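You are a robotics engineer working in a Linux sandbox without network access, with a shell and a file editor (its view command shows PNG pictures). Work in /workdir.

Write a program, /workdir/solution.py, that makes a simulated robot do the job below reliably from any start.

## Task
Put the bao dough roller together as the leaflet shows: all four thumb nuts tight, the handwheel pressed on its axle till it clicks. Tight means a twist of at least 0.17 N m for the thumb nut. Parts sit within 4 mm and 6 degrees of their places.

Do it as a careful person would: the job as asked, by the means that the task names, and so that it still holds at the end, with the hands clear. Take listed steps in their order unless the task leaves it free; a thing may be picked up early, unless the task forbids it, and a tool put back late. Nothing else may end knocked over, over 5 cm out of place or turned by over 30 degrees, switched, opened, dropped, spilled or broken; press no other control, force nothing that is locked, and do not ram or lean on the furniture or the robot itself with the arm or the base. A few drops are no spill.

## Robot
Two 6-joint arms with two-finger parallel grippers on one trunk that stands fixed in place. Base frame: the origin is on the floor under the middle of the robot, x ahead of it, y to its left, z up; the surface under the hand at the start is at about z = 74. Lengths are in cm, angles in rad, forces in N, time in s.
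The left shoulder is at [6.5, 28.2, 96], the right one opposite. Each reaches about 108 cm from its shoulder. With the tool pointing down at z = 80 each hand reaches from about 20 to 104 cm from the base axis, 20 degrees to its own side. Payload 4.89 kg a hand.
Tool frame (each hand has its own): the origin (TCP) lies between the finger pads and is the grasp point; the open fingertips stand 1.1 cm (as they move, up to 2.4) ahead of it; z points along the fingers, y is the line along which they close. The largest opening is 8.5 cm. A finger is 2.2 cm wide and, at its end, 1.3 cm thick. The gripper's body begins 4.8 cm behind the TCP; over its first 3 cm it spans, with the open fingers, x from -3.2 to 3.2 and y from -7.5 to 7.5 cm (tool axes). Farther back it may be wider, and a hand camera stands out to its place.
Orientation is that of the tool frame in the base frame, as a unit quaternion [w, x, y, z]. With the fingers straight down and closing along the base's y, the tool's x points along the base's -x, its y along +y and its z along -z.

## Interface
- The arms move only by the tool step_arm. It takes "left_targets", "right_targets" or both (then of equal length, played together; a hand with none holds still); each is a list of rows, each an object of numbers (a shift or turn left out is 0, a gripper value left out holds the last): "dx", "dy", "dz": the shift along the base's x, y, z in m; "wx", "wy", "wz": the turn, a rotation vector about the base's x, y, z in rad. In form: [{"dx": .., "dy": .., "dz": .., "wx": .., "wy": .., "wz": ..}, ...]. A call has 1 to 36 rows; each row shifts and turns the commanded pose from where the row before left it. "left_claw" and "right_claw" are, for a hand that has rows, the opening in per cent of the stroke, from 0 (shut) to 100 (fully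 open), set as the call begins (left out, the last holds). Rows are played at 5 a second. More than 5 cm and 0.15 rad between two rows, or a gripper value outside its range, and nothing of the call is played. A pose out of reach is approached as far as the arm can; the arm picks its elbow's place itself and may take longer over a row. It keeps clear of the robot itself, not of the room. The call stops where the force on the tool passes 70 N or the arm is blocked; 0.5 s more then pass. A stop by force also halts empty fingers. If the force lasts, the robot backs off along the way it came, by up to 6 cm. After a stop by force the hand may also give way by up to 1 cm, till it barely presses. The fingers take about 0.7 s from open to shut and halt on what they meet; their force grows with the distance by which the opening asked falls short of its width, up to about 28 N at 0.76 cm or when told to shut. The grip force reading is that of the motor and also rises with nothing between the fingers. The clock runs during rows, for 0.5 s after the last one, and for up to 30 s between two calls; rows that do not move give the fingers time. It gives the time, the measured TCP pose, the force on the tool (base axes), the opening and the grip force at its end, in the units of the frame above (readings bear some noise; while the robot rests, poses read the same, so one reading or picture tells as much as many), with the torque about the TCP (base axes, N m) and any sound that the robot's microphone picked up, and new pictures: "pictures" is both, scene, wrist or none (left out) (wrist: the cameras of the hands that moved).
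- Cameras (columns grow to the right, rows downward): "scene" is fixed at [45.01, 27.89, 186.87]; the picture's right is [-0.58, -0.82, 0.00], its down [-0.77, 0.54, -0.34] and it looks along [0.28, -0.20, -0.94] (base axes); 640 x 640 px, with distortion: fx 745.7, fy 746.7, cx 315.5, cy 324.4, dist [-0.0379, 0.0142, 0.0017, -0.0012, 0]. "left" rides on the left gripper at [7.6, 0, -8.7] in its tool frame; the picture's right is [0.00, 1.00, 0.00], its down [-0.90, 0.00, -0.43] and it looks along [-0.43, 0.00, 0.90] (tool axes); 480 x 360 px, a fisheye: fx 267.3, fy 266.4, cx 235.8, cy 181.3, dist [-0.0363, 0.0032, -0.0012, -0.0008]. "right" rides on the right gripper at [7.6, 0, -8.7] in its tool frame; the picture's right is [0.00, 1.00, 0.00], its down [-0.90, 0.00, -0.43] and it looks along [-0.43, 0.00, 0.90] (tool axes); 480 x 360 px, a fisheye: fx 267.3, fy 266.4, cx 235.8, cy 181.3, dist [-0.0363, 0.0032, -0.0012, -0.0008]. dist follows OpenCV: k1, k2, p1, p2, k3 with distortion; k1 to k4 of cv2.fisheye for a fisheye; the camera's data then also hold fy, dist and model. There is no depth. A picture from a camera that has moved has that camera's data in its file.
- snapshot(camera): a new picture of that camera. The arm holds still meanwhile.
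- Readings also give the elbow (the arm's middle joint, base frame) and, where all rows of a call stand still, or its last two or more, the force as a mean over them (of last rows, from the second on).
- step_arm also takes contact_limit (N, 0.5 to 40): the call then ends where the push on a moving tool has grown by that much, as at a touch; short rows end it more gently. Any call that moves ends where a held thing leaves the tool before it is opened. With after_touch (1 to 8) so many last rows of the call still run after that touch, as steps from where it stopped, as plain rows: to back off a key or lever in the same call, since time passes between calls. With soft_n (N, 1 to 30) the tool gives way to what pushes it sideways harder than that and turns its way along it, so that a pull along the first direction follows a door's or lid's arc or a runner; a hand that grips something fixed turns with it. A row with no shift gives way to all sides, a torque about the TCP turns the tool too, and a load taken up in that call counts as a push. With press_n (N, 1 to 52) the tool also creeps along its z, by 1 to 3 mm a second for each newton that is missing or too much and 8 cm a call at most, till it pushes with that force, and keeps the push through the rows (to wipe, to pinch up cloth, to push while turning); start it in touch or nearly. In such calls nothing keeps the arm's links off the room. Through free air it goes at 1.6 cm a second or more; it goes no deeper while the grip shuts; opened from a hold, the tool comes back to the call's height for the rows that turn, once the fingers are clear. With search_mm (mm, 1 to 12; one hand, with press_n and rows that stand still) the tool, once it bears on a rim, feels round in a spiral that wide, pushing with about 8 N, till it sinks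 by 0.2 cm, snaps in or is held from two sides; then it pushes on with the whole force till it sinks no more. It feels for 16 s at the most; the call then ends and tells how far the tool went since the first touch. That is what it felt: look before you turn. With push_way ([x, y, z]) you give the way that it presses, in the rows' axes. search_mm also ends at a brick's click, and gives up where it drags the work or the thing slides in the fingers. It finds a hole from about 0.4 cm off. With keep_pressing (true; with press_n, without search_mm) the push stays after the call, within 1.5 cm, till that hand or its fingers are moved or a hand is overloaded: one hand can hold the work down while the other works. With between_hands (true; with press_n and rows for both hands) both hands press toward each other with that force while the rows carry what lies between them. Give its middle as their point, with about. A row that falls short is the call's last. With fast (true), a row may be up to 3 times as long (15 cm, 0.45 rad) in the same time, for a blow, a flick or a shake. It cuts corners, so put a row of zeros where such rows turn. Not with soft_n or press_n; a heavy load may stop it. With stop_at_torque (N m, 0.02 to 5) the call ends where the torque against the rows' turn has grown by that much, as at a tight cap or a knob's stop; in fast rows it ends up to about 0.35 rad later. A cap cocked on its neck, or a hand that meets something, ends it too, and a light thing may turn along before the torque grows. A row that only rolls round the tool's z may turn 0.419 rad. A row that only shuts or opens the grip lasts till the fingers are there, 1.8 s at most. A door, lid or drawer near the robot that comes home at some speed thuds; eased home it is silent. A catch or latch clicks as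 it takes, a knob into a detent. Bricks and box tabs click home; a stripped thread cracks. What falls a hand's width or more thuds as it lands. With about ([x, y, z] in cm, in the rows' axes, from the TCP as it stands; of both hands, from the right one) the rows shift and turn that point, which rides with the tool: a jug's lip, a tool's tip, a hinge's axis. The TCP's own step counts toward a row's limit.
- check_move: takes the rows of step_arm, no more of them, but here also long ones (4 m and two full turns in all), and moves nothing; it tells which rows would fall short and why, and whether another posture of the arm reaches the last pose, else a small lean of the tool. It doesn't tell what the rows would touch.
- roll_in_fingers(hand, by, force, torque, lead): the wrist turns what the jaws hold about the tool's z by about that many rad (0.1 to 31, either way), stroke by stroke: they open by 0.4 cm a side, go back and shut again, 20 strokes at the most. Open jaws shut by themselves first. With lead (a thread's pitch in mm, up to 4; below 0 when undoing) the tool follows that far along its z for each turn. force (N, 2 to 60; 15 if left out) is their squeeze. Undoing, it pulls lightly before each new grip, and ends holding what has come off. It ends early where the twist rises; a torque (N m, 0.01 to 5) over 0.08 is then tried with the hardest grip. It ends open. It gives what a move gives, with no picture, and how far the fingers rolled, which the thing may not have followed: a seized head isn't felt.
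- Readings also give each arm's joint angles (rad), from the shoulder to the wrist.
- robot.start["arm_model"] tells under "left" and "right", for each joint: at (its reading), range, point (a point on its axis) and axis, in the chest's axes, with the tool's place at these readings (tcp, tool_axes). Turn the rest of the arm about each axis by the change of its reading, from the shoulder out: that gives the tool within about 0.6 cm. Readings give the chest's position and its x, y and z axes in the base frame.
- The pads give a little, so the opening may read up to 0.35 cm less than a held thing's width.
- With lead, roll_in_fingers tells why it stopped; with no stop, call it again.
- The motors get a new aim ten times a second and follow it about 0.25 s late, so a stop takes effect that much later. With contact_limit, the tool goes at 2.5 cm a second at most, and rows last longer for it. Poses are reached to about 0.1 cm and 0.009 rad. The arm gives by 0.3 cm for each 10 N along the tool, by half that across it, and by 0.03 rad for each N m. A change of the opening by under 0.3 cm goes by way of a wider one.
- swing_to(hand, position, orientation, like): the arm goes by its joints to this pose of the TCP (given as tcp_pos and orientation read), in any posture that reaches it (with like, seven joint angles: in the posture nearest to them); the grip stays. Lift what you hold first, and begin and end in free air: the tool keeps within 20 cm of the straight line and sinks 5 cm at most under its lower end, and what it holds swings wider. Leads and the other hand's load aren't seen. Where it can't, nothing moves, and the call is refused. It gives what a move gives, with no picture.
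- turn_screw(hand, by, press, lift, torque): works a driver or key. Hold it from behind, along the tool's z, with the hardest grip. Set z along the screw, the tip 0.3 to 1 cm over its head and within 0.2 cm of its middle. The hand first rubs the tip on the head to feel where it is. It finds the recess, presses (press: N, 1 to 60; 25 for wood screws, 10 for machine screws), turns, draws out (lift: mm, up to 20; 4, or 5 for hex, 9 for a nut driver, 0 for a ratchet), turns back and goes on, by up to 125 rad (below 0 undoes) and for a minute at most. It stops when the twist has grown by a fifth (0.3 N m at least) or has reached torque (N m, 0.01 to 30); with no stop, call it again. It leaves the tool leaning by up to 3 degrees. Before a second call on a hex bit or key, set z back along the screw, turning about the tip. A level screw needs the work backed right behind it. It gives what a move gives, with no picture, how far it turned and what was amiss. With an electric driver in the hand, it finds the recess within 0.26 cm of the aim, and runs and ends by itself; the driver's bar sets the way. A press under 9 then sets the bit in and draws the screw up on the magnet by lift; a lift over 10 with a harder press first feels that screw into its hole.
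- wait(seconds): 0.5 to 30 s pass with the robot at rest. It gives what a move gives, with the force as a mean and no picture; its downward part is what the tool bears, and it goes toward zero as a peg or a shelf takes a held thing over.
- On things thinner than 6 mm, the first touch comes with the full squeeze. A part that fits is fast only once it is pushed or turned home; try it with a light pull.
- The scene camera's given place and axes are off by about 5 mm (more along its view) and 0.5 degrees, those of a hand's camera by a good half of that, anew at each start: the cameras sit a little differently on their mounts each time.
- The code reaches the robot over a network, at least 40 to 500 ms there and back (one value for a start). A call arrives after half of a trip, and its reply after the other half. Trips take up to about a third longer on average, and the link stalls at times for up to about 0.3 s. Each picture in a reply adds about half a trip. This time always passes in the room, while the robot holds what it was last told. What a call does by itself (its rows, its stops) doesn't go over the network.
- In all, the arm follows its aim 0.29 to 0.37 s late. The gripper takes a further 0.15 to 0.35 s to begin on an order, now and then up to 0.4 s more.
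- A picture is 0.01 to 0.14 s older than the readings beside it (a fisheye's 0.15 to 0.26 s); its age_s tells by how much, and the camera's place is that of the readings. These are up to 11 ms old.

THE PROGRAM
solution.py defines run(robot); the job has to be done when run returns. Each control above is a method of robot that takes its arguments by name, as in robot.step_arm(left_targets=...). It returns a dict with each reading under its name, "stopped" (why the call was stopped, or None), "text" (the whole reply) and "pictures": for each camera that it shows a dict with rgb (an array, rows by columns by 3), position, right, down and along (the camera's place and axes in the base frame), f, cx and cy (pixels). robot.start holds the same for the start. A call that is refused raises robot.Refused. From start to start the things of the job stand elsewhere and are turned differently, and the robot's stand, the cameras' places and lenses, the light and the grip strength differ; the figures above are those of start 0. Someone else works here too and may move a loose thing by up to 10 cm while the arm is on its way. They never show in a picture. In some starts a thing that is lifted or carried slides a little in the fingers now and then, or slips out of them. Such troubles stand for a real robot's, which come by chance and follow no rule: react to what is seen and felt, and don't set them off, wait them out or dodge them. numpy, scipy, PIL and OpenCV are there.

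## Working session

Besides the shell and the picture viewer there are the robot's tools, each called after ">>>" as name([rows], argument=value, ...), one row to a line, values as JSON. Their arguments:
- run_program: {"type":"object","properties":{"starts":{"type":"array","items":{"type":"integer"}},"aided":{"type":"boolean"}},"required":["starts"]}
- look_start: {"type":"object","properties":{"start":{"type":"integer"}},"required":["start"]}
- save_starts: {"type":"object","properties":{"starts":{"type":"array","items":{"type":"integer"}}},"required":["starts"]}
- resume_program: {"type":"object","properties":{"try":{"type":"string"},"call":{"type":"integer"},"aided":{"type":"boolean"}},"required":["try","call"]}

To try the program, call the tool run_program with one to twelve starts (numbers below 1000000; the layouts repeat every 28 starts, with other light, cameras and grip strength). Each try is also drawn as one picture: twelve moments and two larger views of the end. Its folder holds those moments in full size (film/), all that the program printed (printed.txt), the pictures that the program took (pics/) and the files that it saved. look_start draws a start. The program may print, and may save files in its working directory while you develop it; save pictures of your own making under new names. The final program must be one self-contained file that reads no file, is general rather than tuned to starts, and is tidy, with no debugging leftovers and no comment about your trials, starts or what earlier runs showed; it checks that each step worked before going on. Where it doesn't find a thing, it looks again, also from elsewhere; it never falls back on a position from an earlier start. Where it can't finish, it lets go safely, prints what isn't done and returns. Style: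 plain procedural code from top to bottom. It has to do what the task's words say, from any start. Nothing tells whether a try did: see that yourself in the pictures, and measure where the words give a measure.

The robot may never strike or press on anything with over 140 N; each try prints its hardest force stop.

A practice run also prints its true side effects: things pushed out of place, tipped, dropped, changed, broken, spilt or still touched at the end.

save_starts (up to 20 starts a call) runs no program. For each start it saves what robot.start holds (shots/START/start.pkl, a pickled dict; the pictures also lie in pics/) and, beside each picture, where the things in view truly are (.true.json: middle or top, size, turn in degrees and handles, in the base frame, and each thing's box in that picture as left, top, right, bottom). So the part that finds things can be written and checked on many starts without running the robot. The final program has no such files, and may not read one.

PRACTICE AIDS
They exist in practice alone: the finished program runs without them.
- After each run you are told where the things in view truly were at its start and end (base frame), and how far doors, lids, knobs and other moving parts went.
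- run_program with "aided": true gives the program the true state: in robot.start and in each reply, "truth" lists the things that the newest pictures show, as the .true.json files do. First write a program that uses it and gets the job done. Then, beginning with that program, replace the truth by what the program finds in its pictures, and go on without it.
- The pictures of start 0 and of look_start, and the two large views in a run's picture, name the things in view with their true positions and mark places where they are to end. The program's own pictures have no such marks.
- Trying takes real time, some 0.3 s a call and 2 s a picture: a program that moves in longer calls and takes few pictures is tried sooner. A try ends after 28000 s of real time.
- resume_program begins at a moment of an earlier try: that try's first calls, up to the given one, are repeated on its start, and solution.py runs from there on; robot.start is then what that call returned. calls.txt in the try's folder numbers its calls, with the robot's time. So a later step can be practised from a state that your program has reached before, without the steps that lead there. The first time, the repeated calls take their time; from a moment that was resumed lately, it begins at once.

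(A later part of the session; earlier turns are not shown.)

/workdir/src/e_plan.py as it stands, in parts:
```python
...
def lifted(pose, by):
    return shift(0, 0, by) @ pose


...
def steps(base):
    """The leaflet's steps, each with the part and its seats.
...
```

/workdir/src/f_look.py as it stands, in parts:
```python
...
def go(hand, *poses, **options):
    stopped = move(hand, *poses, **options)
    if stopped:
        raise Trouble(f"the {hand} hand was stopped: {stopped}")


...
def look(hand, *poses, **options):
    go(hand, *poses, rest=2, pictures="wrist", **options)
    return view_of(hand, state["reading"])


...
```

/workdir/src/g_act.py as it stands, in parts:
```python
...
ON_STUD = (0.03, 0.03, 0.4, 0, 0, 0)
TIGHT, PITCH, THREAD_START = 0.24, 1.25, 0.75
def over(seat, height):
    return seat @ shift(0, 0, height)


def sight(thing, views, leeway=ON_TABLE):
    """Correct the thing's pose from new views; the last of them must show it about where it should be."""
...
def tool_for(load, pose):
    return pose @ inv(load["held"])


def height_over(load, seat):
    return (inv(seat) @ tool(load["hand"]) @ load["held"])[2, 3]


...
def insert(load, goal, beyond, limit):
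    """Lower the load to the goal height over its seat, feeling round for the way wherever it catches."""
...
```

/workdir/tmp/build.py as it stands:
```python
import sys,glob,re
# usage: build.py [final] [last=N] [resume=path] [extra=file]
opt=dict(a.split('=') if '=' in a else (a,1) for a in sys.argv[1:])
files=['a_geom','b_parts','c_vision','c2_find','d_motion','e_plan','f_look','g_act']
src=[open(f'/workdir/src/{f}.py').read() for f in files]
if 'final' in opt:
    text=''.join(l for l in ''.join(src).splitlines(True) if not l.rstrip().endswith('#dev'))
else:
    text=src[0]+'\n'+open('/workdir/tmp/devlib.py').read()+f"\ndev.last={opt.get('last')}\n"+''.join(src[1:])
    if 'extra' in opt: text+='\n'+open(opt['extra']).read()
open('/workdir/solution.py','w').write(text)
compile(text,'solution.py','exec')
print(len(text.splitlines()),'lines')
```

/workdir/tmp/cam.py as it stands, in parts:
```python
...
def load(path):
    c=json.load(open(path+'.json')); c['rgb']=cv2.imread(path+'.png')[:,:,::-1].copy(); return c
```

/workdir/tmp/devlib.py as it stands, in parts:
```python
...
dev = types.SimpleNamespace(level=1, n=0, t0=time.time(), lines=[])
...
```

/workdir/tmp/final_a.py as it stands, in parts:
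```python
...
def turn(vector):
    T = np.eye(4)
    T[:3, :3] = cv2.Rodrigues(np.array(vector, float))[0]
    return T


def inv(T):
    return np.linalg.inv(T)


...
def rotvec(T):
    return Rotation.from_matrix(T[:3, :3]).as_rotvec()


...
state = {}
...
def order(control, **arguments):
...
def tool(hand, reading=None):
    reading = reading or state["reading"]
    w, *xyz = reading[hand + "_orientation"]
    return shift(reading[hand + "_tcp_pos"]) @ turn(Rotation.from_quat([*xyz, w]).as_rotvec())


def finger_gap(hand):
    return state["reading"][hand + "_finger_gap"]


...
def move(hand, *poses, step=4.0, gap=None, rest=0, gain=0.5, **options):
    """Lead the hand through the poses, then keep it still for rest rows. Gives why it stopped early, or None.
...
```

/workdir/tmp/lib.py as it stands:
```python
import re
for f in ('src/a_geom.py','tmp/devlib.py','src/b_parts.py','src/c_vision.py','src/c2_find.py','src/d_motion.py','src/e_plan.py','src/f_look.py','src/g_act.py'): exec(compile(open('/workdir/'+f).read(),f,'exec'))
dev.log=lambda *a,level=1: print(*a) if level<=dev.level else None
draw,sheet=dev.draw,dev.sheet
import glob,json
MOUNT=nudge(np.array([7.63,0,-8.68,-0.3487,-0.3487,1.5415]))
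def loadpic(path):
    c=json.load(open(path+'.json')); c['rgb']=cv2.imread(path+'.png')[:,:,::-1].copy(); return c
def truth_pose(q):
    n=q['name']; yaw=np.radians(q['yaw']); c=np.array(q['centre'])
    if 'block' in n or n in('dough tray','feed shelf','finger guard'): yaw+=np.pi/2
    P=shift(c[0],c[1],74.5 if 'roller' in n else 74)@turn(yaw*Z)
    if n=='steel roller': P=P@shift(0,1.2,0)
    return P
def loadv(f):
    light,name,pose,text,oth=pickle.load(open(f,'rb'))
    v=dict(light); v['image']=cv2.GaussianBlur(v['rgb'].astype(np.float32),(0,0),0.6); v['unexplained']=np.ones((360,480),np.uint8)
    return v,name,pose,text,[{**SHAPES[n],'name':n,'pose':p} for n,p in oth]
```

View /workdir/runs/031_start60/film.png

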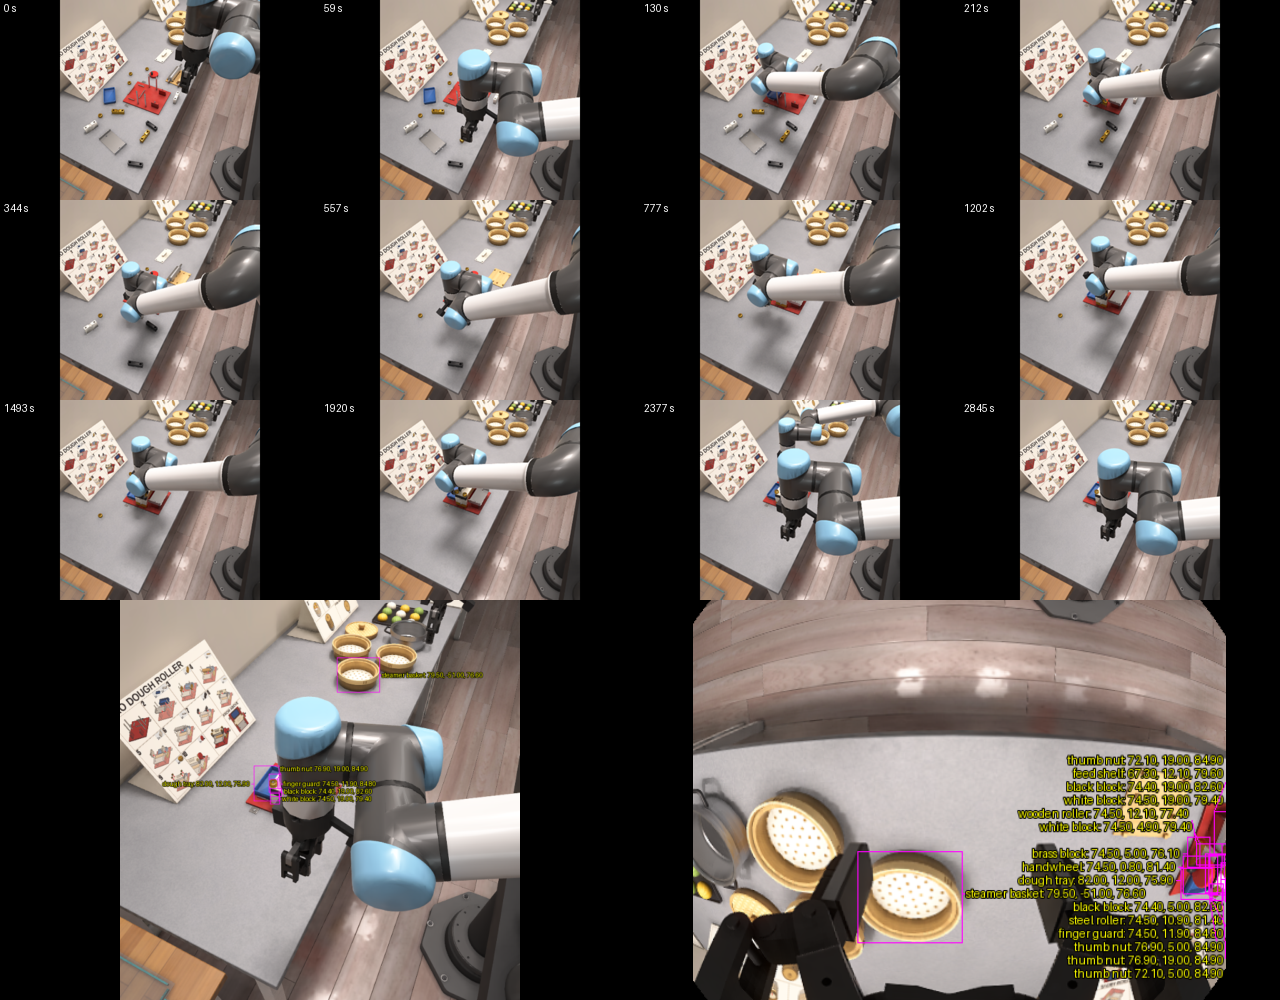

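```bash
cd /workdir; sed -n 147,276p runs/031_start60/log.txt | sed -E 's/left_tcp_pos.*left_moment/left_moment/; s/right_tcp_pos[^|]*\|//; s/right_force[^|]*\|//' | cut -c1-420 | grep -E "TEXT|down|STEP|TROUBLE|sight" | head -90
```

```text
[  719.4 c256] STEP thumb nut [89.936  6.73  74.   ]
[  733.1 c259]     sight thumb nut [89.975  6.741 74.   ] off 0.041 support 0.78 err [0.07 0.04 0.  ] tilt 0
[  736.9 c260]     sight thumb nut [90.014  6.727 74.   ] off 0.042 support 0.63 err [0.11 0.03 0.  ] tilt 0
[  757.6 c270]     sight thumb nut [77.456 26.004 74.   ] off 0.041 support 0.69 err [-0.04  0.   -0.  ] tilt 0
[  764.5 c272]     sight thumb nut [77.516 26.053 74.   ] off 0.077 support 0.79 err [ 0.02  0.05 -0.  ] tilt 0
[  768.3 c273]     sight thumb nut [77.563 26.066 74.   ] off 0.049 support 0.59 err [ 0.06  0.07 -0.  ] tilt 0
[  788.4 c284]     down [-0.026  0.018  0.776] [1.3, -0.7, 0.6]
[  839.1 c285]     TEXT 0.6266621352264101 0.06404216654264523 0.003999994666679458 left_moment: [0.0, 0.0, 0.0] | left_finger_gap: 3.23 | left_gripper_force: 0.0 |   right_mean force: [0.12, 0.01, -0.06] | right_moment: [-0.06, -0.01, -0.01] | right_finger_gap: 1.96 | right_gripper_force: 0.2 | fingers rolled: 12.497 | strokes: 6
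[  840.4 c286]     sight thumb nut [72.095 19.007 84.771] off 0.205 support 0.67 err [-0.    0.01  0.07] tilt 0
[  892.9 c288]     TEXT 0.4542938373183616 0.06198015077713886 0.00014573878273652682 left_moment: [0.01, 0.04, 0.0] | left_finger_gap: 3.23 | left_gripper_force: 0.1 |   right_mean force: [0.0, 0.18, 0.13] | right_moment: [0.01, 0.0, -0.04] | right_finger_gap: 1.96 | right_gripper_force: 0.0 | fingers rolled: 12.497 | strokes: 6
[  894.2 c289]     sight thumb nut [72.096 19.012 84.567] off 0.157 support 0.63 err [-0.    0.01  0.17] tilt 0
[  947.0 c291]     TEXT 0.16442979601173358 0.0680418048861381 0.0011457364908923492 left_moment: [0.03, -0.03, -0.02] | left_finger_gap: 3.33 | left_gripper_force: 0.0 |   right_mean force: [0.11, 0.08, 0.12] | right_moment: [0.02, 0.01, 0.01] | right_finger_gap: 1.96 | right_gripper_force: 0.1 | fingers rolled: 12.497 | strokes: 6
[  948.2 c292]     sight thumb nut [72.096 19.005 84.331] off 0.223 support 0.65 err [-0.    0.    0.13] tilt 0
[ 1031.3 c294]     TEXT 0.07428364700014001 -0.5384679466136196 0.0021457314440359834 left_moment: [0.0, 0.0, 0.0] | left_finger_gap: 3.33 | left_gripper_force: 0.1 |   right_mean force: [-0.1, 0.01, -0.04] | right_moment: [0.03, 0.0, 0.01] | right_finger_gap: 1.96 | right_gripper_force: 0.2 | fingers rolled: 12.497 | strokes: 10
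[ 1032.5 c295]     sight thumb nut [72.099 19.007 84.301] off 0.054 support 0.62 err [-0.    0.01  0.1 ] tilt 0
[ 1065.0 c297]     TEXT 0.05425232142980185 -1.7052496814374514 0.00014573903777821508 left_moment: [0.0, 0.0, 0.03] | left_finger_gap: 3.33 | left_gripper_force: 0.1 |   right_mean force: [0.04, 0.03, -0.04] | right_moment: [0.0, -0.03, 0.0] | right_finger_gap: 1.96 | right_gripper_force: 0.0 | fingers rolled: 4.154 | strokes: 4 | stopped: the twist at the wrist rose to the torque asked for
[ 1066.3 c298]     sight thumb nut [72.102 19.007 84.333] off 0.049 support 0.6 err [0.   0.01 0.13] tilt 0
[ 1134.0 c300]     TEXT -0.015711159505458205 -0.03199726975268706 0.0021457337618332574 left_moment: [-0.01, -0.02, 0.02] | left_finger_gap: 3.31 | left_gripper_force: 0.1 |   right_mean force: [-0.09, -0.13, 0.28] | right_moment: [-0.04, 0.01, -0.01] | right_finger_gap: 1.96 | right_gripper_force: 0.1 | fingers rolled: 12.497 | strokes: 7
[ 1135.2 c301]     sight thumb nut [72.099 19.011 84.314] off 0.05 support 0.59 err [-0.    0.01  0.11] tilt 0
[ 1202.0 c303]     TEXT -0.005653913815435008 -2.939270573189323 0.00014573892847484447 left_moment: [-0.02, 0.03, 0.05] | left_finger_gap: 3.41 | left_gripper_force: 0.0 |   right_mean force: [-0.15, -0.02, -0.08] | right_moment: [0.04, 0.03, -0.01] | right_finger_gap: 1.96 | right_gripper_force: 0.0 | fingers rolled: 12.235 | strokes: 8
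[ 1203.2 c304]     sight thumb nut [72.1   19.008 84.303] off 0.002 support 0.53 err [0.   0.01 0.1 ] tilt 0
[ 1274.3 c306]     TEXT 0.03433058046053494 -2.8767539818827363 0.001145736490892349 left_moment: [-0.01, 0.02, 0.02] | left_finger_gap: 3.34 | left_gripper_force: 0.0 |   right_mean force: [0.06, -0.13, -0.05] | right_moment: [0.01, 0.02, 0.01] | right_finger_gap: 1.96 | right_gripper_force: 0.1 | fingers rolled: 12.217 | strokes: 8
[ 1275.5 c307]     sight thumb nut [72.1   19.012 84.293] off 0.071 support 0.56 err [-0.    0.01  0.09] tilt 0
[ 1329.0 c309]     TEXT 0.024294024444183382 -0.38851416894790397 0.0011457373451464851 left_moment: [-0.01, -0.02, 0.0] | left_finger_gap: 3.35 | left_gripper_force: 0.2 |   right_mean force: [-0.1, -0.05, -0.01] | right_moment: [0.01, 0.0, 0.0] | right_finger_gap: 1.96 | right_gripper_force: 0.1 | fingers rolled: 4.485 | strokes: 6 | stopped: the twist at the wrist rose to the torque asked for
[ 1330.2 c310]     sight thumb nut [72.097 19.002 84.278] off 0.054 support 0.55 err [-0.    0.    0.08] tilt 0
[ 1331.8 c311] TROUBLE the thumb nut does not run down
[ 1401.7 c328] STEP thumb nut [72.171 18.986 84.261]
[ 1412.0 c330]     sight thumb nut [72.147 18.957 84.261] off 0.07 support 0.65 err [ 0.05 -0.04  0.06] tilt 0
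[ 1415.8 c331]     sight thumb nut [72.154 19.063 84.261] off 0.106 support 0.66 err [0.05 0.06 0.06] tilt 0
[ 1486.3 c335]     TEXT -0.03919727177974641 -2.8849461982182034 0.0012261241218483783 left_moment: [-0.01, 0.0, -0.03] | left_finger_gap: 3.29 | left_gripper_force: 0.0 |   right_mean force: [-0.07, -0.02, 0.02] | right_moment: [-0.03, 0.06, 0.01] | right_finger_gap: 8.5 | right_gripper_force: 0.1 | fingers rolled: 12.217 | strokes: 8
[ 1487.6 c336]     sight thumb nut [72.099 19.01  84.293] off 0.033 support 0.52 err [-0.    0.01  0.09] tilt 0
[ 1520.5 c338]     TEXT 0.1542939460526882 -0.39243817960884547 -0.0008542580560360277 left_moment: [-0.02, 0.0, 0.01] | left_finger_gap: 3.29 | left_gripper_force: 0.0 |   right_mean force: [-0.08, 0.15, 0.16] | right_moment: [0.0, 0.02, -0.02] | right_finger_gap: 8.5 | right_gripper_force: 0.0 | fingers rolled: 3.438 | strokes: 4 | stopped: the twist at the wrist rose to the torque asked for
[ 1521.7 c339]     sight thumb nut [72.099 19.007 84.292] off 0.052 support 0.55 err [-0.    0.01  0.09] tilt 0
[ 1589.0 c341]     TEXT 0.004497224964577384 -2.9211616034107015 0.0011457362773294644 left_moment: [0.03, -0.04, 0.03] | left_finger_gap: 3.29 | left_gripper_force: 0.0 |   right_mean force: [0.13, 0.25, -0.1] | right_moment: [0.0, 0.03, -0.01] | right_finger_gap: 8.5 | right_gripper_force: 0.0 | fingers rolled: 12.217 | strokes: 8
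[ 1590.3 c342]     sight thumb nut [72.098 19.013 84.281] off 0.018 support 0.55 err [-0.    0.01  0.08] tilt 0
[ 1622.9 c344]     TEXT -0.06574760163206506 -0.4069549877672004 0.0031457268921284694 left_moment: [-0.01, 0.01, 0.01] | left_finger_gap: 3.29 | left_gripper_force: 0.1 |   right_mean force: [0.01, 0.07, 0.17] | right_moment: [-0.01, 0.0, 0.02] | right_finger_gap: 8.5 | right_gripper_force: 0.1 | fingers rolled: 3.526 | strokes: 4 | stopped: the twist at the wrist rose to the torque asked for
[ 1624.1 c345]     sight thumb nut [72.097 19.002 84.277] off 0.078 support 0.54 err [-0.    0.    0.08] tilt 0
[ 1661.0 c347]     TEXT 0.1442522441277787 -0.42302453820208946 0.001145737985839413 left_moment: [-0.01, -0.01, -0.01] | left_finger_gap: 3.39 | left_gripper_force: 0.1 |   right_mean force: [-0.15, -0.05, -0.04] | right_moment: [-0.03, 0.01, -0.01] | right_finger_gap: 8.5 | right_gripper_force: 0.0 | fingers rolled: 3.508 | strokes: 5 | stopped: the twist at the wrist rose to the torque asked for
[ 1662.3 c348]     sight thumb nut [72.099 19.009 84.299] off 0.045 support 0.55 err [-0.    0.01  0.1 ] tilt 0
[ 1664.2 c349] STEP thumb nut [91.658 34.629 74.   ]
[ 1669.0 c351]     sight thumb nut [91.634 34.585 74.   ] off 0.05 support 0.75 err [ 0.03 -0.01  0.  ] tilt 0
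[ 1672.9 c352]     sight thumb nut [91.646 34.598 74.   ] off 0.017 support 0.6 err [ 0.05 -0.    0.  ] tilt 0
[ 1692.0 c363]     down [ 0.012 -0.025  0.822] [0.0, -0.4, 0.6]
[ 1742.8 c364]     TEXT 0.6317868870960979 0.07204089885837857 0.003999994666679468 left_moment: [-0.02, 0.04, -0.01] | left_finger_gap: 3.24 | left_gripper_force: 0.0 |   right_mean force: [0.12, 0.0, -0.16] | right_moment: [0.0, -0.01, 0.0] | right_finger_gap: 8.5 | right_gripper_force: 0.1 | fingers rolled: 12.497 | strokes: 6
[ 1744.1 c365]     sight thumb nut [76.895 19.007 84.799] off 0.223 support 0.67 err [-0.    0.01  0.1 ] tilt 0
[ 1796.3 c367]     TEXT 0.32460602770337044 0.06604205176848962 -0.0008542606339309606 left_moment: [0.0, 0.0, -0.03] | left_finger_gap: 3.24 | left_gripper_force: 0.2 |   right_mean force: [-0.16, 0.16, 0.06] | right_moment: [0.01, 0.0, 0.01] | right_finger_gap: 8.5 | right_gripper_force: 0.1 | fingers rolled: 12.497 | strokes: 6
[ 1797.6 c368]     sight thumb nut [76.897 19.008 84.576] off 0.158 support 0.69 err [-0.    0.01  0.18] tilt 0
[ 1850.2 c370]     TEXT 0.14431907704126967 0.06804180488613812 0.00014573903777829846 left_moment: [0.01, 0.0, -0.01] | left_finger_gap: 3.24 | left_gripper_force: 0.1 |   right_mean force: [-0.14, 0.03, 0.14] | right_moment: [0.03, -0.02, 0.01] | right_finger_gap: 8.5 | right_gripper_force: 0.1 | fingers rolled: 12.497 | strokes: 6
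[ 1851.5 c371]     sight thumb nut [76.896 19.008 84.339] off 0.295 support 0.59 err [-0.    0.01  0.14] tilt 0
[ 1880.2 c373]     TEXT 0.09426174426851475 -0.4516496934271604 -0.0018542532227442878 left_moment: [-0.01, -0.02, -0.04] | left_finger_gap: 3.24 | left_gripper_force: 0.1 |   right_mean force: [0.04, -0.09, 0.23] | right_moment: [-0.03, -0.01, 0.0] | right_finger_gap: 8.5 | right_gripper_force: 0.1 | fingers rolled: 3.526 | strokes: 4 | stopped: the twist at the wrist rose to the torque asked for
[ 1881.4 c374]     sight thumb nut [76.899 19.013 84.321] off 0.033 support 0.55 err [-0.    0.01  0.12] tilt 0
[ 1919.9 c376]     TEXT 0.11431901112168585 -0.5030480483982782 -0.0018542559048845715 left_moment: [0.01, 0.0, 0.02] | left_finger_gap: 3.36 | left_gripper_force: 0.1 |   right_mean force: [-0.11, 0.12, -0.15] | right_moment: [0.01, 0.02, 0.01] | right_finger_gap: 8.5 | right_gripper_force: 0.0 | fingers rolled: 3.63 | strokes: 5 | stopped: the twist at the wrist rose to the torque asked for
[ 1921.1 c377]     sight thumb nut [76.897 19.01  84.311] off 0.007 support 0.6 err [-0.    0.01  0.11] tilt 0
[ 1922.9 c378] STEP thumb nut [86.008 -9.498 74.   ]
[ 1932.5 c381]     sight thumb nut [85.994 -9.477 74.   ] off 0.025 support 0.74 err [-0.01  0.02  0.  ] tilt 0
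[ 1936.4 c382]     sight thumb nut [86.013 -9.471 74.   ] off 0.02 support 0.6 err [0.01 0.03 0.  ] tilt 0
[ 1955.4 c393]     down [0.016 0.02  0.787] [-0.2, 0.8, 0.4]
[ 2006.3 c394]     TEXT 0.6075275511102207 0.06604205176848958 -0.005999982000097199 left_moment: [0.01, -0.01, 0.01] | left_finger_gap: 3.36 | left_gripper_force: 0.0 |   right_mean force: [0.11, 0.08, 0.19] | right_moment: [-0.02, 0.0, 0.02] | right_finger_gap: 3.25 | right_gripper_force: 0.0 | fingers rolled: 12.497 | strokes: 6
[ 2007.5 c395]     sight thumb nut [72.099  5.003 84.781] off 0.206 support 0.6 err [-0.    0.    0.08] tilt 0
[ 2059.6 c397]     TEXT 0.3643737137051959 0.059982009713755786 -0.0028542459623645154 left_moment: [-0.01, -0.02, -0.01] | left_finger_gap: 3.36 | left_gripper_force: 0.0 |   right_mean force: [-0.12, 0.2, -0.05] | right_moment: [0.0, -0.02, -0.01] | right_finger_gap: 3.25 | right_gripper_force: 0.0 | fingers rolled: 12.497 | strokes: 6
[ 2060.8 c398]     sight thumb nut [72.101  4.997 84.513] off 0.212 support 0.64 err [ 0.   -0.    0.11] tilt 0
[ 2114.2 c400]     TEXT 0.04447841528040142 0.0720408988583786 0.0011457373451465693 left_moment: [0.0, 0.01, -0.02] | left_finger_gap: 3.36 | left_gripper_force: 0.1 |   right_mean force: [0.09, -0.18, -0.08] | right_moment: [0.02, 0.03, -0.01] | right_finger_gap: 3.25 | right_gripper_force: 0.0 | fingers rolled: 12.497 | strokes: 6
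[ 2115.5 c401]     sight thumb nut [72.102  4.999 84.306] off 0.158 support 0.6 err [ 0.   -0.    0.11] tilt 0
[ 2133.8 c403]     TEXT 0.09429565666663775 -0.4434089919207693 -0.000854260347497041 left_moment: [0.01, 0.02, 0.01] | left_finger_gap: 3.36 | left_gripper_force: 0.1 |   right_mean force: [-0.05, -0.15, -0.12] | right_moment: [-0.04, 0.0, 0.0] | right_finger_gap: 3.25 | right_gripper_force: 0.1 | fingers rolled: 1.152 | strokes: 2 | stopped: the twist at the wrist rose to the torque asked for
[ 2135.1 c404]     sight thumb nut [72.1    5.007 84.275] off 0.049 support 0.62 err [0.   0.01 0.07] tilt 0
[ 2219.5 c406]     TEXT -0.08557910171257666 -0.01599965867977327 0.0021457356160794624 left_moment: [-0.03, 0.0, 0.0] | left_finger_gap: 3.36 | left_gripper_force: 0.1 |   right_mean force: [-0.07, -0.14, 0.35] | right_moment: [0.01, 0.02, 0.03] | right_finger_gap: 3.41 | right_gripper_force: 0.1 | fingers rolled: 12.497 | strokes: 9
[ 2220.7 c407]     sight thumb nut [72.103  5.012 84.297] off 0.009 support 0.61 err [0.   0.01 0.1 ] tilt 0
[ 2237.5 c409]     TEXT 0.08424882150038249 0.15415737356187578 -0.0028542514673217654 left_moment: [0.0, 0.0, -0.02] | left_finger_gap: 3.36 | left_gripper_force: 0.1 |   right_mean force: [0.1, 0.11, 0.07] | right_moment: [0.02, 0.0, -0.02] | right_finger_gap: 3.33 | right_gripper_force: 0.1 | fingers rolled: 0.838 | strokes: 2 | stopped: the twist at the wrist rose to the torque asked for
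[ 2238.7 c410]     sight thumb nut [72.102  5.005 84.268] off 0.046 support 0.61 err [0.   0.01 0.07] tilt 0
[ 2255.7 c412]     TEXT 0.06424359905606547 0.1501685172566625 0.00014573878273661025 left_moment: [0.02, 0.01, 0.02] | left_finger_gap: 3.36 | left_gripper_force: 0.2 |   right_mean force: [0.14, 0.16, 0.07] | right_moment: [0.0, 0.01, 0.02] | right_finger_gap: 3.33 | right_gripper_force: 0.1 | fingers rolled: 0.838 | strokes: 2 | stopped: the twist at the wrist rose to the torque asked for
[ 2257.0 c413]     sight thumb nut [72.102  5.003 84.271] off 0.013 support 0.59 err [0.   0.   0.07] tilt 0
[ 2258.8 c414] STEP thumb nut [93.513 -0.804 74.   ]
[ 2271.5 c417]     sight thumb nut [93.471 -0.777 74.   ] off 0.05 support 0.81 err [-0.03  0.02  0.  ] tilt 0
[ 2275.3 c418]     sight thumb nut [93.481 -0.772 74.   ] off 0.011 support 0.52 err [-0.02  0.03  0.  ] tilt 0
[ 2294.2 c428]     sight thumb nut [85.566 -4.004 74.   ] off 0.063 support 0.78 err [ 0.07 -0.   -0.  ] tilt 0
[ 2305.2 c431]     sight thumb nut [85.613 -4.024 74.   ] off 0.051 support 0.72 err [ 0.11 -0.02 -0.  ] tilt 0
[ 2309.0 c432]     sight thumb nut [85.628 -4.019 74.   ] off 0.016 support 0.56 err [ 0.13 -0.02 -0.  ] tilt 0
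[ 2326.3 c443]     down [ 0.063 -0.011  0.71 ] [0.4, 1.0, -0.2]
[ 2377.3 c444]     TEXT 0.4494141547119872 0.0640421665426452 -0.003999994666679454 left_moment: [-0.01, 0.01, 0.03] | left_finger_gap: 4.07 | left_gripper_force: 0.0 |   right_mean force: [-0.06, 0.05, 0.23] | right_moment: [0.0, 0.02, 0.02] | right_finger_gap: 3.25 | right_gripper_force: 0.1 | fingers rolled: 12.497 | strokes: 6
[ 2378.6 c445]     sight thumb nut [76.9    5.01  84.741] off 0.168 support 0.64 err [0.   0.01 0.04] tilt 0
[ 2431.3 c447]     TEXT 0.3546961194438687 0.0820360431495323 0.002145734225394164 left_moment: [0.03, -0.01, -0.05] | left_finger_gap: 4.07 | left_gripper_force: 0.1 |   right_mean force: [-0.3, 0.02, -0.16] | right_moment: [0.02, -0.01, 0.0] | right_finger_gap: 3.25 | right_gripper_force: 0.0 | fingers rolled: 12.497 | strokes: 6
[ 2432.5 c448]     sight thumb nut [76.901  5.01  84.569] off 0.195 support 0.64 err [0.   0.01 0.17] tilt 0
[ 2484.9 c450]     TEXT 0.1244043438183775 0.06804180488613815 0.00014573892847494102 left_moment: [0.0, 0.01, 0.0] | left_finger_gap: 4.07 | left_gripper_force: 0.1 |   right_mean force: [-0.01, 0.08, 0.09] | right_moment: [-0.01, 0.01, 0.0] | right_finger_gap: 3.33 | right_gripper_force: 0.1 | fingers rolled: 12.497 | strokes: 6
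[ 2486.2 c451]     sight thumb nut [76.9    5.01  84.294] off 0.26 support 0.58 err [0.   0.01 0.09] tilt 0
[ 2515.1 c453]     TEXT 0.1242791934749774 0.8189783061615331 0.00014573878273661087 left_moment: [0.04, -0.05, 0.0] | left_finger_gap: 4.07 | left_gripper_force: 0.1 |   right_mean force: [0.05, 0.11, -0.02] | right_moment: [0.01, 0.01, 0.03] | right_finger_gap: 3.24 | right_gripper_force: 0.1 | fingers rolled: 3.334 | strokes: 4 | stopped: the twist at the wrist rose to the torque asked for
[ 2516.3 c454]     sight thumb nut [76.902  5.005 84.281] off 0.044 support 0.56 err [0.   0.01 0.08] tilt 0
[ 2583.8 c456]     TEXT 0.014279114160963946 -1.6542581062273738 -0.0008542586288995326 left_moment: [0.01, 0.02, 0.02] | left_finger_gap: 4.07 | left_gripper_force: 0.0 |   right_mean force: [-0.07, -0.01, 0.06] | right_moment: [-0.02, 0.0, -0.01] | right_finger_gap: 3.33 | right_gripper_force: 0.1 | fingers rolled: 11.03 | strokes: 8
[ 2585.1 c457]     sight thumb nut [76.907  5.008 84.296] off 0.039 support 0.55 err [0.01 0.01 0.1 ] tilt 0
[ 2652.3 c459]     TEXT -0.06561127809736123 -2.3809515084280486 -0.0018542580506064597 left_moment: [0.01, -0.01, 0.01] | left_finger_gap: 4.07 | left_gripper_force: 0.1 |   right_mean force: [0.08, -0.1, -0.04] | right_moment: [0.02, 0.03, 0.03] | right_finger_gap: 3.33 | right_gripper_force: 0.2 | fingers rolled: 11.694 | strokes: 8
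[ 2653.5 c460]     sight thumb nut [76.902  5.008 84.267] off 0.003 support 0.54 err [0.   0.01 0.07] tilt 0
```

```bash
cd /workdir; sed -n 185,200p runs/031_start70/log.txt | cut -c1-260; sed -n 126,134p runs/031_start70/log.txt | cut -c1-300; sed -n 19,27p runs/031_start81/log.txt | cut -c1-260
```

```text
[ 1069.4 c325] STEP thumb nut [96.709  8.964 74.   ]
[ 1069.4 c325]   plan halfway left tilt 22 width 2.2 gap 4.0 drop 0 seat [89.499 12.063 74.   ] up [0. 0. 1.] cost 1.54
[ 1081.4 c328]     sight thumb nut [96.64   8.943 74.   ] off 0.072 support 0.75 err [ 0.04 -0.06  0.  ] tilt 0
[ 1085.2 c329]     sight thumb nut [96.646  8.936 74.   ] off 0.009 support 0.66 err [ 0.05 -0.06  0.  ] tilt 0
[ 1089.1 c332]     gap 2.2 27.6 [1.1, -0.7, -0.4]
[ 1091.4 c333]     carry 16 heights [3. 3. 3. 3. 3. 4.]
[ 1095.8 c334]     in hand [-0.    -0.01   0.041] [-0.    -0.008  0.   ] support 0.65 gap 2.2 err [0.02 0.   0.06] tilt 0 prior err [0.02 0.01 0.02] tilt 0
[ 1100.9 c336]     STOP [-0.205  0.06  -0.505] [0.0, -0.1, -0.1] [-0.02, -0.01, 0.02] 2.2 stopped in row 10 (left hand): the force on the tool changed by as much as was asked; the commanded pose now lies on the row's line, as far along as the tool got
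[ 1105.2 c339]     sight thumb nut [89.598 12.023 74.   ] off 0.107 support 0.69 err [ 0.1  -0.08 -0.  ] tilt 0
[ 1105.2 c339]   plan direct None
[ 1105.2 c339] TROUBLE there is no way to take the thumb nut
[ 1138.7 c349] STEP thumb nut [89.567 12.053 74.   ]
[ 1138.7 c349]   plan direct left tilt 0 width 2.2 gap 4.0 drop 0.0 seat [76.902  9.053 84.2  ] up [ 0. -0.  1.] cost -0.09
[ 1149.7 c352]     sight thumb nut [89.598 12.123 74.   ] off 0.077 support 0.72 err [ 0.1   0.02 -0.  ] tilt 0
[ 1153.5 c353]     sight thumb nut [89.612 12.105 74.   ] off 0.023 support 0.54 err [ 0.11  0.01 -0.  ] tilt 0
[ 1157.5 c356]     gap 2.16 27.8 [0.3, 0.6, 0.2]
[  537.2 c213] STEP black block [64.503 41.601 74.   ]
[  537.2 c213]   plan direct left tilt 0 width 1.6 gap 3.4 drop 0.8 seat [74.513 -4.949 81.4  ] up [-0. -0.  1.] cost 0.05
[  542.3 c215]     sight black block [64.523 41.624 74.   ] off 0.03 support 0.86 err [0.02 0.02 0.  ] tilt 0
[  546.1 c216]     sight black block [64.527 41.621 74.   ] off 0.005 support 0.81 err [0.03 0.02 0.  ] tilt 0
[  549.8 c219]     gap 1.63 27.4 [0.5, -0.1, -0.2]
[  552.3 c220]     carry 21 heights [ 2.  3.  3.  3. 13. 13. 13.]
[  553.1 c221]     STOP [ 9.952 46.647 11.139] [0.0, 1.4, -1.4] [-0.1, 0.01, -0.04] 0.02 stopped in row 1 (left hand): the held thing left the tool; the commanded pose is now the measured one
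[  553.1 c221] TROUBLE the left hand was stopped: stopped in row 1 (left hand): the held thing left the tool; the commanded pose is now the measured one
[  605.0 c236]     fallen black block [64.4   42.702 74.916] up [-0.015  1.    -0.019] 0.83 err [-0.    0.    0.12] tilt 90
[   71.9 c17] STEP dough tray [92.147 -2.862 74.   ]
[   71.9 c17]   plan halfway right tilt 30 width 6.6 gap 8.4 drop 0 seat [73.517 27.996 74.   ] up [0. 0. 1.] cost 2.09
[  112.5 c20]     sight dough tray [92.338 -3.112 74.   ] off 0.314 support 0.65 err [-0.06 -0.11  0.  ] tilt 0
[  116.6 c21]     sight dough tray [92.338 -3.113 74.   ] off 0.001 support 0.08 err [-2.26 -9.91  0.  ] tilt 0
[  116.6 c21] TROUBLE the dough tray is not where it should be
[  155.5 c32]     stock wooden roller 0.49
[  172.8 c35]     fallen dough tray [94.482  6.747 75.241] up [0.083 0.008 0.997] 0.57 err [-0.1  -0.05  0.12] tilt 0
[  219.4 c39]     fallen dough tray [94.559  6.753 75.165] up [ 0.049 -0.013  0.999] 0.63 err [-0.03 -0.05  0.05] tilt 0
[  219.4 c39] STEP dough tray [94.562  6.752 74.   ]
```

```bash
cd /workdir; python3 - <<'E'
import glob,re,numpy as np
for f in sorted(glob.glob('runs/0[23]*/log.txt')):
    L=open(f).read().splitlines()
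    g=[float(l.split()[4 if l.split()[0]=='[' else 3+0].strip()) if False else float(re.search(r'gap [\d.]+ ([\d.]+)',l).group(1)) for l in L if re.search(r'\]\s+gap [\d.]+ [\d.]+',l)]
    seq=''
    for l in L:
        if 'STEP thumb' in l: seq+=' |'
        m=re.search(r'fingers rolled: ([\d.]+) \| strokes: (\d+)',l)
        if m: seq+=f" {float(m.group(1)):.1f}/{m.group(2)}"+('*' if 'rose to the torque' in l else '?' if 'stopped' in l else '')
    if seq.strip(' |'): print(f[5:-8],np.median(g),seq.replace(' 12.5/6',' .'))
E
```

```text
025_start0 27.8  | 6.3/4 6.3/4 12.6/6 12.6/6 | 6.3/4 6.3/4 12.6/6 12.6/6 0.2/2* 0.0/2* 0.0/2* 0.0/2* | 6.3/4 6.3/4 12.6/6 12.6/6 | 6.3/4 6.3/4 12.6/6 12.6/6
025_start17 25.8  | 6.3/4 6.3/4 12.6/6 11.3/6* 0.0/2* 0.8/2* 0.6/2* 1.1/3* | 6.3/4 6.3/4 12.6/6 12.6/6 1.0/2* 0.0/2* 0.0/2* 0.0/2* | 6.3/4 6.3/4 4.4/4* 0.0/2* 0.0/2* 0.0/2* 0.0/2* 1.0/2* | 6.3/4 6.3/4 4.2/5* 0.0/2* 0.0/2* 0.0/2* 0.0/2* 0.0/2*
025_start22 40.8  | 6.3/4 6.3/4 12.6/6 12.6/7 0.2/2* 0.0/2* 0.0/2* 0.0/2* | 6.3/4 6.3/4 12.6/6 12.6/6 | 6.3/4 6.3/4 12.6/6 12.6/6 | 6.3/4 6.3/4 12.6/6 12.6/6
025_start5 24.8  | 6.3/4 6.3/4 12.6/6 12.6/6 0.3/2* 12.6/7 0.1/2* 2.5/4* | 6.3/4 6.3/4 12.6/6 12.6/6 0.1/2* | 6.3/4 6.3/4 12.6/6 12.6/6 0.0/2* 3.2/4* 4.9/7* 1.0/2* | 6.3/4 6.3/4 12.6/6 12.6/6 0.9/2*
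027_start1 28.8  | . . . 0.7/2* 0.1/2* | | | . . . 0.9/2* 0.1/2* | . . . 0.3/2* 0.0/2* | . . . . . . . . . | | | | | |
027_start20 23.75  | . . . 10.8/9* 12.5/8 12.5/7 2.3/5* 2.3/5* | . . . 0.9/2* 3.8/5* | . . . 1.0/2* 0.3/2* | . . . 0.9/2* 6.4/9 3.2/5* 3.2/5*
028_start10 37.75  | | . . 12.5/7 0.0/2* 0.1/2* | . . . 0.3/2* 0.5/2* | | | | . . . 0.1/2* 0.5/2* | . . . 0.3/2* 0.3/2*
028_start4 40.8  | | . . . 0.1/2* 0.3/2* | | . . . 0.1/2* 0.3/2* | . . . 0.3/2* 0.0/2* | . . . 1.1/2* 0.1/2*
030_start46 22.75  | . . . 10.1/10 0.8/2* 5.2/8 0.3/2* 0.8/2* | | . . . 7.7/5* 0.1/2* | . . . 7.1/8* 0.3/2* | | . . . 7.1/7* 0.8/2*
030_start51 28.7  | | | | | . . . 0.9/2* 0.0/2* | . . . 0.8/2* 0.0/2* | . . . 0.3/2* 2.3/4*
031_start59 36.75  | . . 12.5/7 0.2/2* 0.3/2* | . . . 0.2/2* 0.3/2* | . . . 0.3/2* 0.0/2* | . . . 1.2/2* 0.0/2*
031_start60 21.75  | . . . 12.5/10 4.2/4* 12.5/7 12.2/8 12.2/8 4.5/6* | 12.2/8 3.4/4* 12.2/8 3.5/4* 3.5/5* | . . . 3.5/4* 3.6/5* | . . . 1.2/2* 12.5/9 0.8/2* 0.8/2* | . . . 3.3/4* 11.0/8 11.7/8 6.8/8 3.0/4* 3.1/4*
031_start63 20.9  | . . . 12.4/8 3.7/4* 3.6/4* | . . . 4.8/4* 11.1/6* | . . . 2.3/4* 0.8/2* | . . . 3.1/4* 6.8/9 3.0/4* 3.1/4*
031_start70 27.7  | . . . 0.1/2* 0.3/2* | | . . . 1.2/2* 0.1/2* | . . . 1.1/2* 0.0/2* | . . . 0.3/2* 0.3/2*
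031_start77 36.9  | . . . 0.5/2* 0.0/2* | . . . 0.3/2* 0.0/2* | . . . 0.3/2* 0.0/2* | . . . 0.3/2* 0.0/2*
031_start80 39.6  | . . . 0.3/2* 0.0/2* | . . . 1.2/2* 0.2/2* | . . . 0.1/2* 0.2/2* | . . . 1.1/2* 0.2/2*
031_start81 40.75  | . . . 0.3/2* 0.0/2* | . . . 0.2/2* 0.3/2* | . . . 0.2/2* 0.2/2* | . . . 0.2/2* 0.3/2*
031_start83 27.75  | . . . 0.2/2* 0.3/2* | . . . 0.9/2* 0.9/2* | . . 12.5/7 4.4/8* 0.2/2* | . . . 1.1/2* 0.2/2*
```

```bash
cd /workdir; cat > tmp/x_twist.py <<'E'
def _mom(hand, n=6):
    ms = []
    for _ in range(n):
        move(hand, rest=2, gain=0); ms.append(state["reading"][hand + "_moment"][2])
    return f"{np.mean(ms):.3f} +- {np.std(ms):.3f}"

def screw(load):
    hand, thing, seat = load["hand"], load["thing"], load["seat"]
    insert(load, THREAD_START, 0.45, 6)
    def roll(by, torque, force=15):
        thing["pose"] = over(seat, max(height_over(load, seat), 0))
        state["load"] = None
        t0 = state["reading"]["t"]
        r = order("roll_in_fingers", hand=hand, by=by, force=force, torque=torque, lead=PITCH)
        dev.log("ROLL", by, torque, force, r["fingers rolled"], r["strokes"], r["stopped"], round(r["t"] - t0))
        state["aim"][hand] = tool(hand)
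        sight(thing, [look(hand, gain=0)], ON_STUD)
        height = (inv(seat) @ thing["pose"])[2, 3]
        load["held"] = inv(load["grip"]["pose"])
        go(hand, tool_for(load, over(seat, max(height, 0.1))), step=0.2, contact_limit=8)
    def probe(sign, n, step):
        home = state["aim"][hand]
        dev.log("open", _mom(hand))
        go(hand, gap=0, rest=1, gain=0); go(hand, rest=2, gain=0)
        dev.log("shut", _mom(hand), finger_gap(hand), state["reading"][hand + "_gripper_force"])
        for k in range(n):
            move(hand, state["aim"][hand] @ turn(sign * step * Z), gain=0)
            first = state["reading"][hand + "_moment"][2]
            dev.log("  turned", round(sign * step * (k + 1), 2), "true", rotvec(inv(home) @ tool(hand))[2].round(3), first, _mom(hand, 4), finger_gap(hand), state["reading"][hand + "_force"])
        go(hand, gap=3.2, rest=1, gain=0)
        go(hand, home, gain=0)
    for _ in range(3): roll(12.5, 0.24)
    roll(12.5, 0.12)
    probe(1, 14, 0.08)
    probe(1, 8, 0.13)
    for torque in (0.19, 0.19, 0.21, 0.21, 0.21, 0.24, 0.24):
        roll(4, torque)
    order("wait", seconds=2); dev.text()
    go(hand, lifted(state["aim"][hand], 3), step=1)
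E
python3 tmp/build.py last=12 extra=tmp/x_twist.py; python3 - <<'E'
import sys; sys.path.insert(0,'/workdir/tmp')
from lib import *
print([s['name'] for s in steps(np.eye(4))][:12])
E
```

```text
1717 lines
['dough tray', 'feed shelf', 'brass block', 'brass block', 'wooden roller', 'white block', 'white block', 'steel roller', 'black block', 'black block', 'finger guard', 'thumb nut']
```

>>> run_program(starts=[60,63,46], aided=true)

```text
start 60: the program ran to its end; ended at 1173 s after 440 calls; force stops 0; side effects: none; picture: runs/032_start60/film.png
truly, at the start (base frame, cm): brass block middle [63.9, 35.8, 75.3], turned -6.0 degrees; brass block middle [84.0, 28.7, 75.3], turned -68.0 degrees; white block middle [90.9, 42.9, 76.0], turned -22.0 degrees; white block middle [58.9, 6.8, 76.0], turned 3.0 degrees; black block middle [61.3, 50.0, 75.2], turned 106.0 degrees; black block middle [63.6, 29.1, 75.2], turned -105.0 degrees; wooden roller middle [60.8, -10.8, 76.3], turned -5.0 degrees; steel roller middle [67.2, -12.6, 76.3], turned -5.0 degrees; finger guard middle [81.8, -28.3, 75.0], turned -96.0 degrees; feed shelf middle [76.9, 44.7, 75.0], turned -16.0 degrees; dough tray middle [94.9, 20.8, 75.1], turned -54.0 degrees; thumb nut middle [93.5, -0.8, 74.7], turned -133.0 degrees; thumb nut middle [91.6, 34.6, 74.7], turned 4.0 degrees; thumb nut middle [86.0, -9.5, 74.7], turned 40.0 degrees; thumb nut middle [89.9, 6.7, 74.7], turned 72.0 degrees; handwheel middle [79.4, -6.4, 76.1], turned 72.0 degrees
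truly, at the end (base frame, cm): brass block middle [74.5, 5.0, 76.1], turned -90.0 degrees; brass block middle [74.4, 19.0, 76.1], turned -90.0 degrees; white block middle [74.5, 4.9, 79.4], turned -90.0 degrees; white block middle [74.5, 19.0, 79.4], turned 90.0 degrees; black block middle [74.4, 5.0, 82.6], turned 90.0 degrees; black block middle [74.5, 18.9, 82.6], turned -90.0 degrees; wooden roller middle [74.5, 12.0, 77.4], turned 0.0 degrees; steel roller middle [74.5, 10.7, 81.4], turned 0.0 degrees; finger guard middle [74.4, 12.0, 84.8], turned -90.0 degrees; feed shelf middle [67.3, 12.1, 79.6], turned -90.0 degrees; dough tray middle [82.0, 11.9, 75.9], turned -90.0 degrees; thumb nut middle [93.5, -0.8, 74.7], turned -133.0 degrees; thumb nut middle [91.6, 34.6, 74.7], turned 4.0 degrees; thumb nut middle [86.0, -9.5, 74.7], turned 40.0 degrees; thumb nut middle [72.1, 19.0, 84.9], turned -52.0 degrees; handwheel middle [79.4, -6.4, 76.1], turned 72.0 degrees
The roller is put together.

start 63: the program ran to its end; ended at 1332 s after 460 calls; force stops 0; side effects: none; picture: runs/032_start63/film.png
truly, at the start (base frame, cm): brass block middle [76.1, 31.4, 75.3], turned 74.0 degrees; brass block middle [77.7, 19.9, 75.3], turned -112.0 degrees; white block middle [62.6, 2.0, 76.0], turned 6.0 degrees; white block middle [84.4, 36.6, 76.0], turned -144.0 degrees; black block middle [65.5, 24.8, 75.2], turned 10.0 degrees; black block middle [95.4, -5.6, 75.2], turned 136.0 degrees; wooden roller middle [66.4, -15.0, 76.3], turned -17.0 degrees; steel roller middle [72.4, -18.1, 76.3], turned -17.0 degrees; finger guard middle [83.7, -35.3, 75.0], turned -79.0 degrees; feed shelf middle [99.6, 33.6, 75.0], turned 92.0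 degrees; dough tray middle [97.3, 13.7, 75.1], turned 170.0 degrees; thumb nut middle [88.0, -14.2, 74.7], turned -107.0 degrees; thumb nut middle [87.5, 17.9, 74.7], turned -12.0 degrees; thumb nut middle [84.7, -19.9, 74.7], turned -143.0 degrees; thumb nut middle [81.3, -12.3, 74.7], turned -23.0 degrees; handwheel middle [96.5, -29.8, 76.1], turned 32.0 degrees
truly, at the end (base frame, cm): brass block middle [79.5, -5.0, 76.1], turned 89.0 degrees; brass block middle [79.5, 9.0, 76.1], turned -90.0 degrees; white block middle [79.5, 9.0, 79.4], turned 90.0 degrees; white block middle [79.5, -5.0, 79.4], turned -90.0 degrees; black block middle [79.4, 9.0, 82.6], turned 91.0 degrees; black block middle [79.4, -5.0, 82.6], turned 90.0 degrees; wooden roller middle [79.5, 2.1, 77.4], turned -180.0 degrees; steel roller middle [79.5, 0.8, 81.4], turned 0.0 degrees; finger guard middle [79.5, 1.9, 84.8], turned -90.0 degrees; feed shelf middle [72.3, 1.9, 79.6], turned 90.0 degrees; dough tray middle [87.1, 1.9, 75.9], turned 90.0 degrees; thumb nut middle [88.0, -14.2, 74.7], turned -107.0 degrees; thumb nut middle [77.1, 9.0, 84.9], turned -33.0 degrees; thumb nut middle [84.7, -19.9, 74.7], turned -143.0 degrees; thumb nut middle [81.3, -12.3, 74.7], turned -23.0 degrees; handwheel middle [96.5, -29.8, 76.1], turned 32.0 degrees
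the left hand was stopped: stopped in row 8 (left hand): the held thing left the tool; the commanded pose is now the measured one
The roller is put together.

start 46: the program ran to its end; ended at 1582 s after 501 calls; force stops 0; side effects: none; picture: runs/032_start46/film.png
truly, at the start (base frame, cm): brass block middle [68.5, 21.7, 75.3], turned 87.0 degrees; brass block middle [77.4, 22.6, 75.3], turned -147.0 degrees; white block middle [60.6, 22.7, 76.0], turned -142.0 degrees; white block middle [86.8, 43.9, 76.0], turned 109.0 degrees; black block middle [71.2, 35.6, 75.2], turned -12.0 degrees; black block middle [78.6, 33.4, 75.2], turned -115.0 degrees; wooden roller middle [61.2, -20.7, 76.3], turned -2.0 degrees; steel roller middle [67.8, -22.1, 76.3], turned -2.0 degrees; finger guard middle [78.9, -15.9, 75.0], turned -113.0 degrees; feed shelf middle [92.2, 28.5, 75.0], turned 28.0 degrees; dough tray middle [97.3, 7.0, 75.1], turned -91.0 degrees; thumb nut middle [89.9, 4.6, 74.7], turned 60.0 degrees; thumb nut middle [87.4, -28.1, 74.7], turned -169.0 degrees; thumb nut middle [61.8, -2.8, 74.7], turned 162.0 degrees; thumb nut middle [91.8, -15.4, 74.7], turned -143.0 degrees; handwheel middle [92.1, -7.4, 76.1], turned 66.0 degrees
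truly, at the end (base frame, cm): brass block middle [74.5, 0.0, 76.1], turned 91.0 degrees; brass block middle [74.5, 14.0, 76.1], turned -91.0 degrees; white block middle [74.5, 14.0, 79.4], turned -90.0 degrees; white block middle [74.5, -0.1, 79.4], turned 90.0 degrees; black block middle [74.4, 0.0, 82.6], turned -90.0 degrees; black block middle [74.5, 14.0, 82.6], turned -90.0 degrees; wooden roller middle [74.5, 7.0, 77.4], turned -180.0 degrees; steel roller middle [74.5, 5.8, 81.4], turned 0.0 degrees; finger guard middle [74.5, 7.0, 84.8], turned 90.0 degrees; feed shelf middle [67.3, 7.0, 79.6], turned -90.0 degrees; dough tray middle [82.0, 7.0, 75.9], turned -90.0 degrees; thumb nut middle [89.9, 4.6, 74.7], turned 60.0 degrees; thumb nut middle [87.4, -28.1, 74.7], turned -169.0 degrees; thumb nut middle [72.1, 14.0, 84.9], turned 122.0 degrees; thumb nut middle [91.8, -15.4, 74.7], turned -143.0 degrees; handwheel middle [92.1, -7.4, 76.1], turned 66.0 degrees
the dough tray is not where it should be
the left hand was stopped: stopped in row 12 (left hand): the held thing left the tool; the commanded pose is now the measured one
The roller is put together.
```

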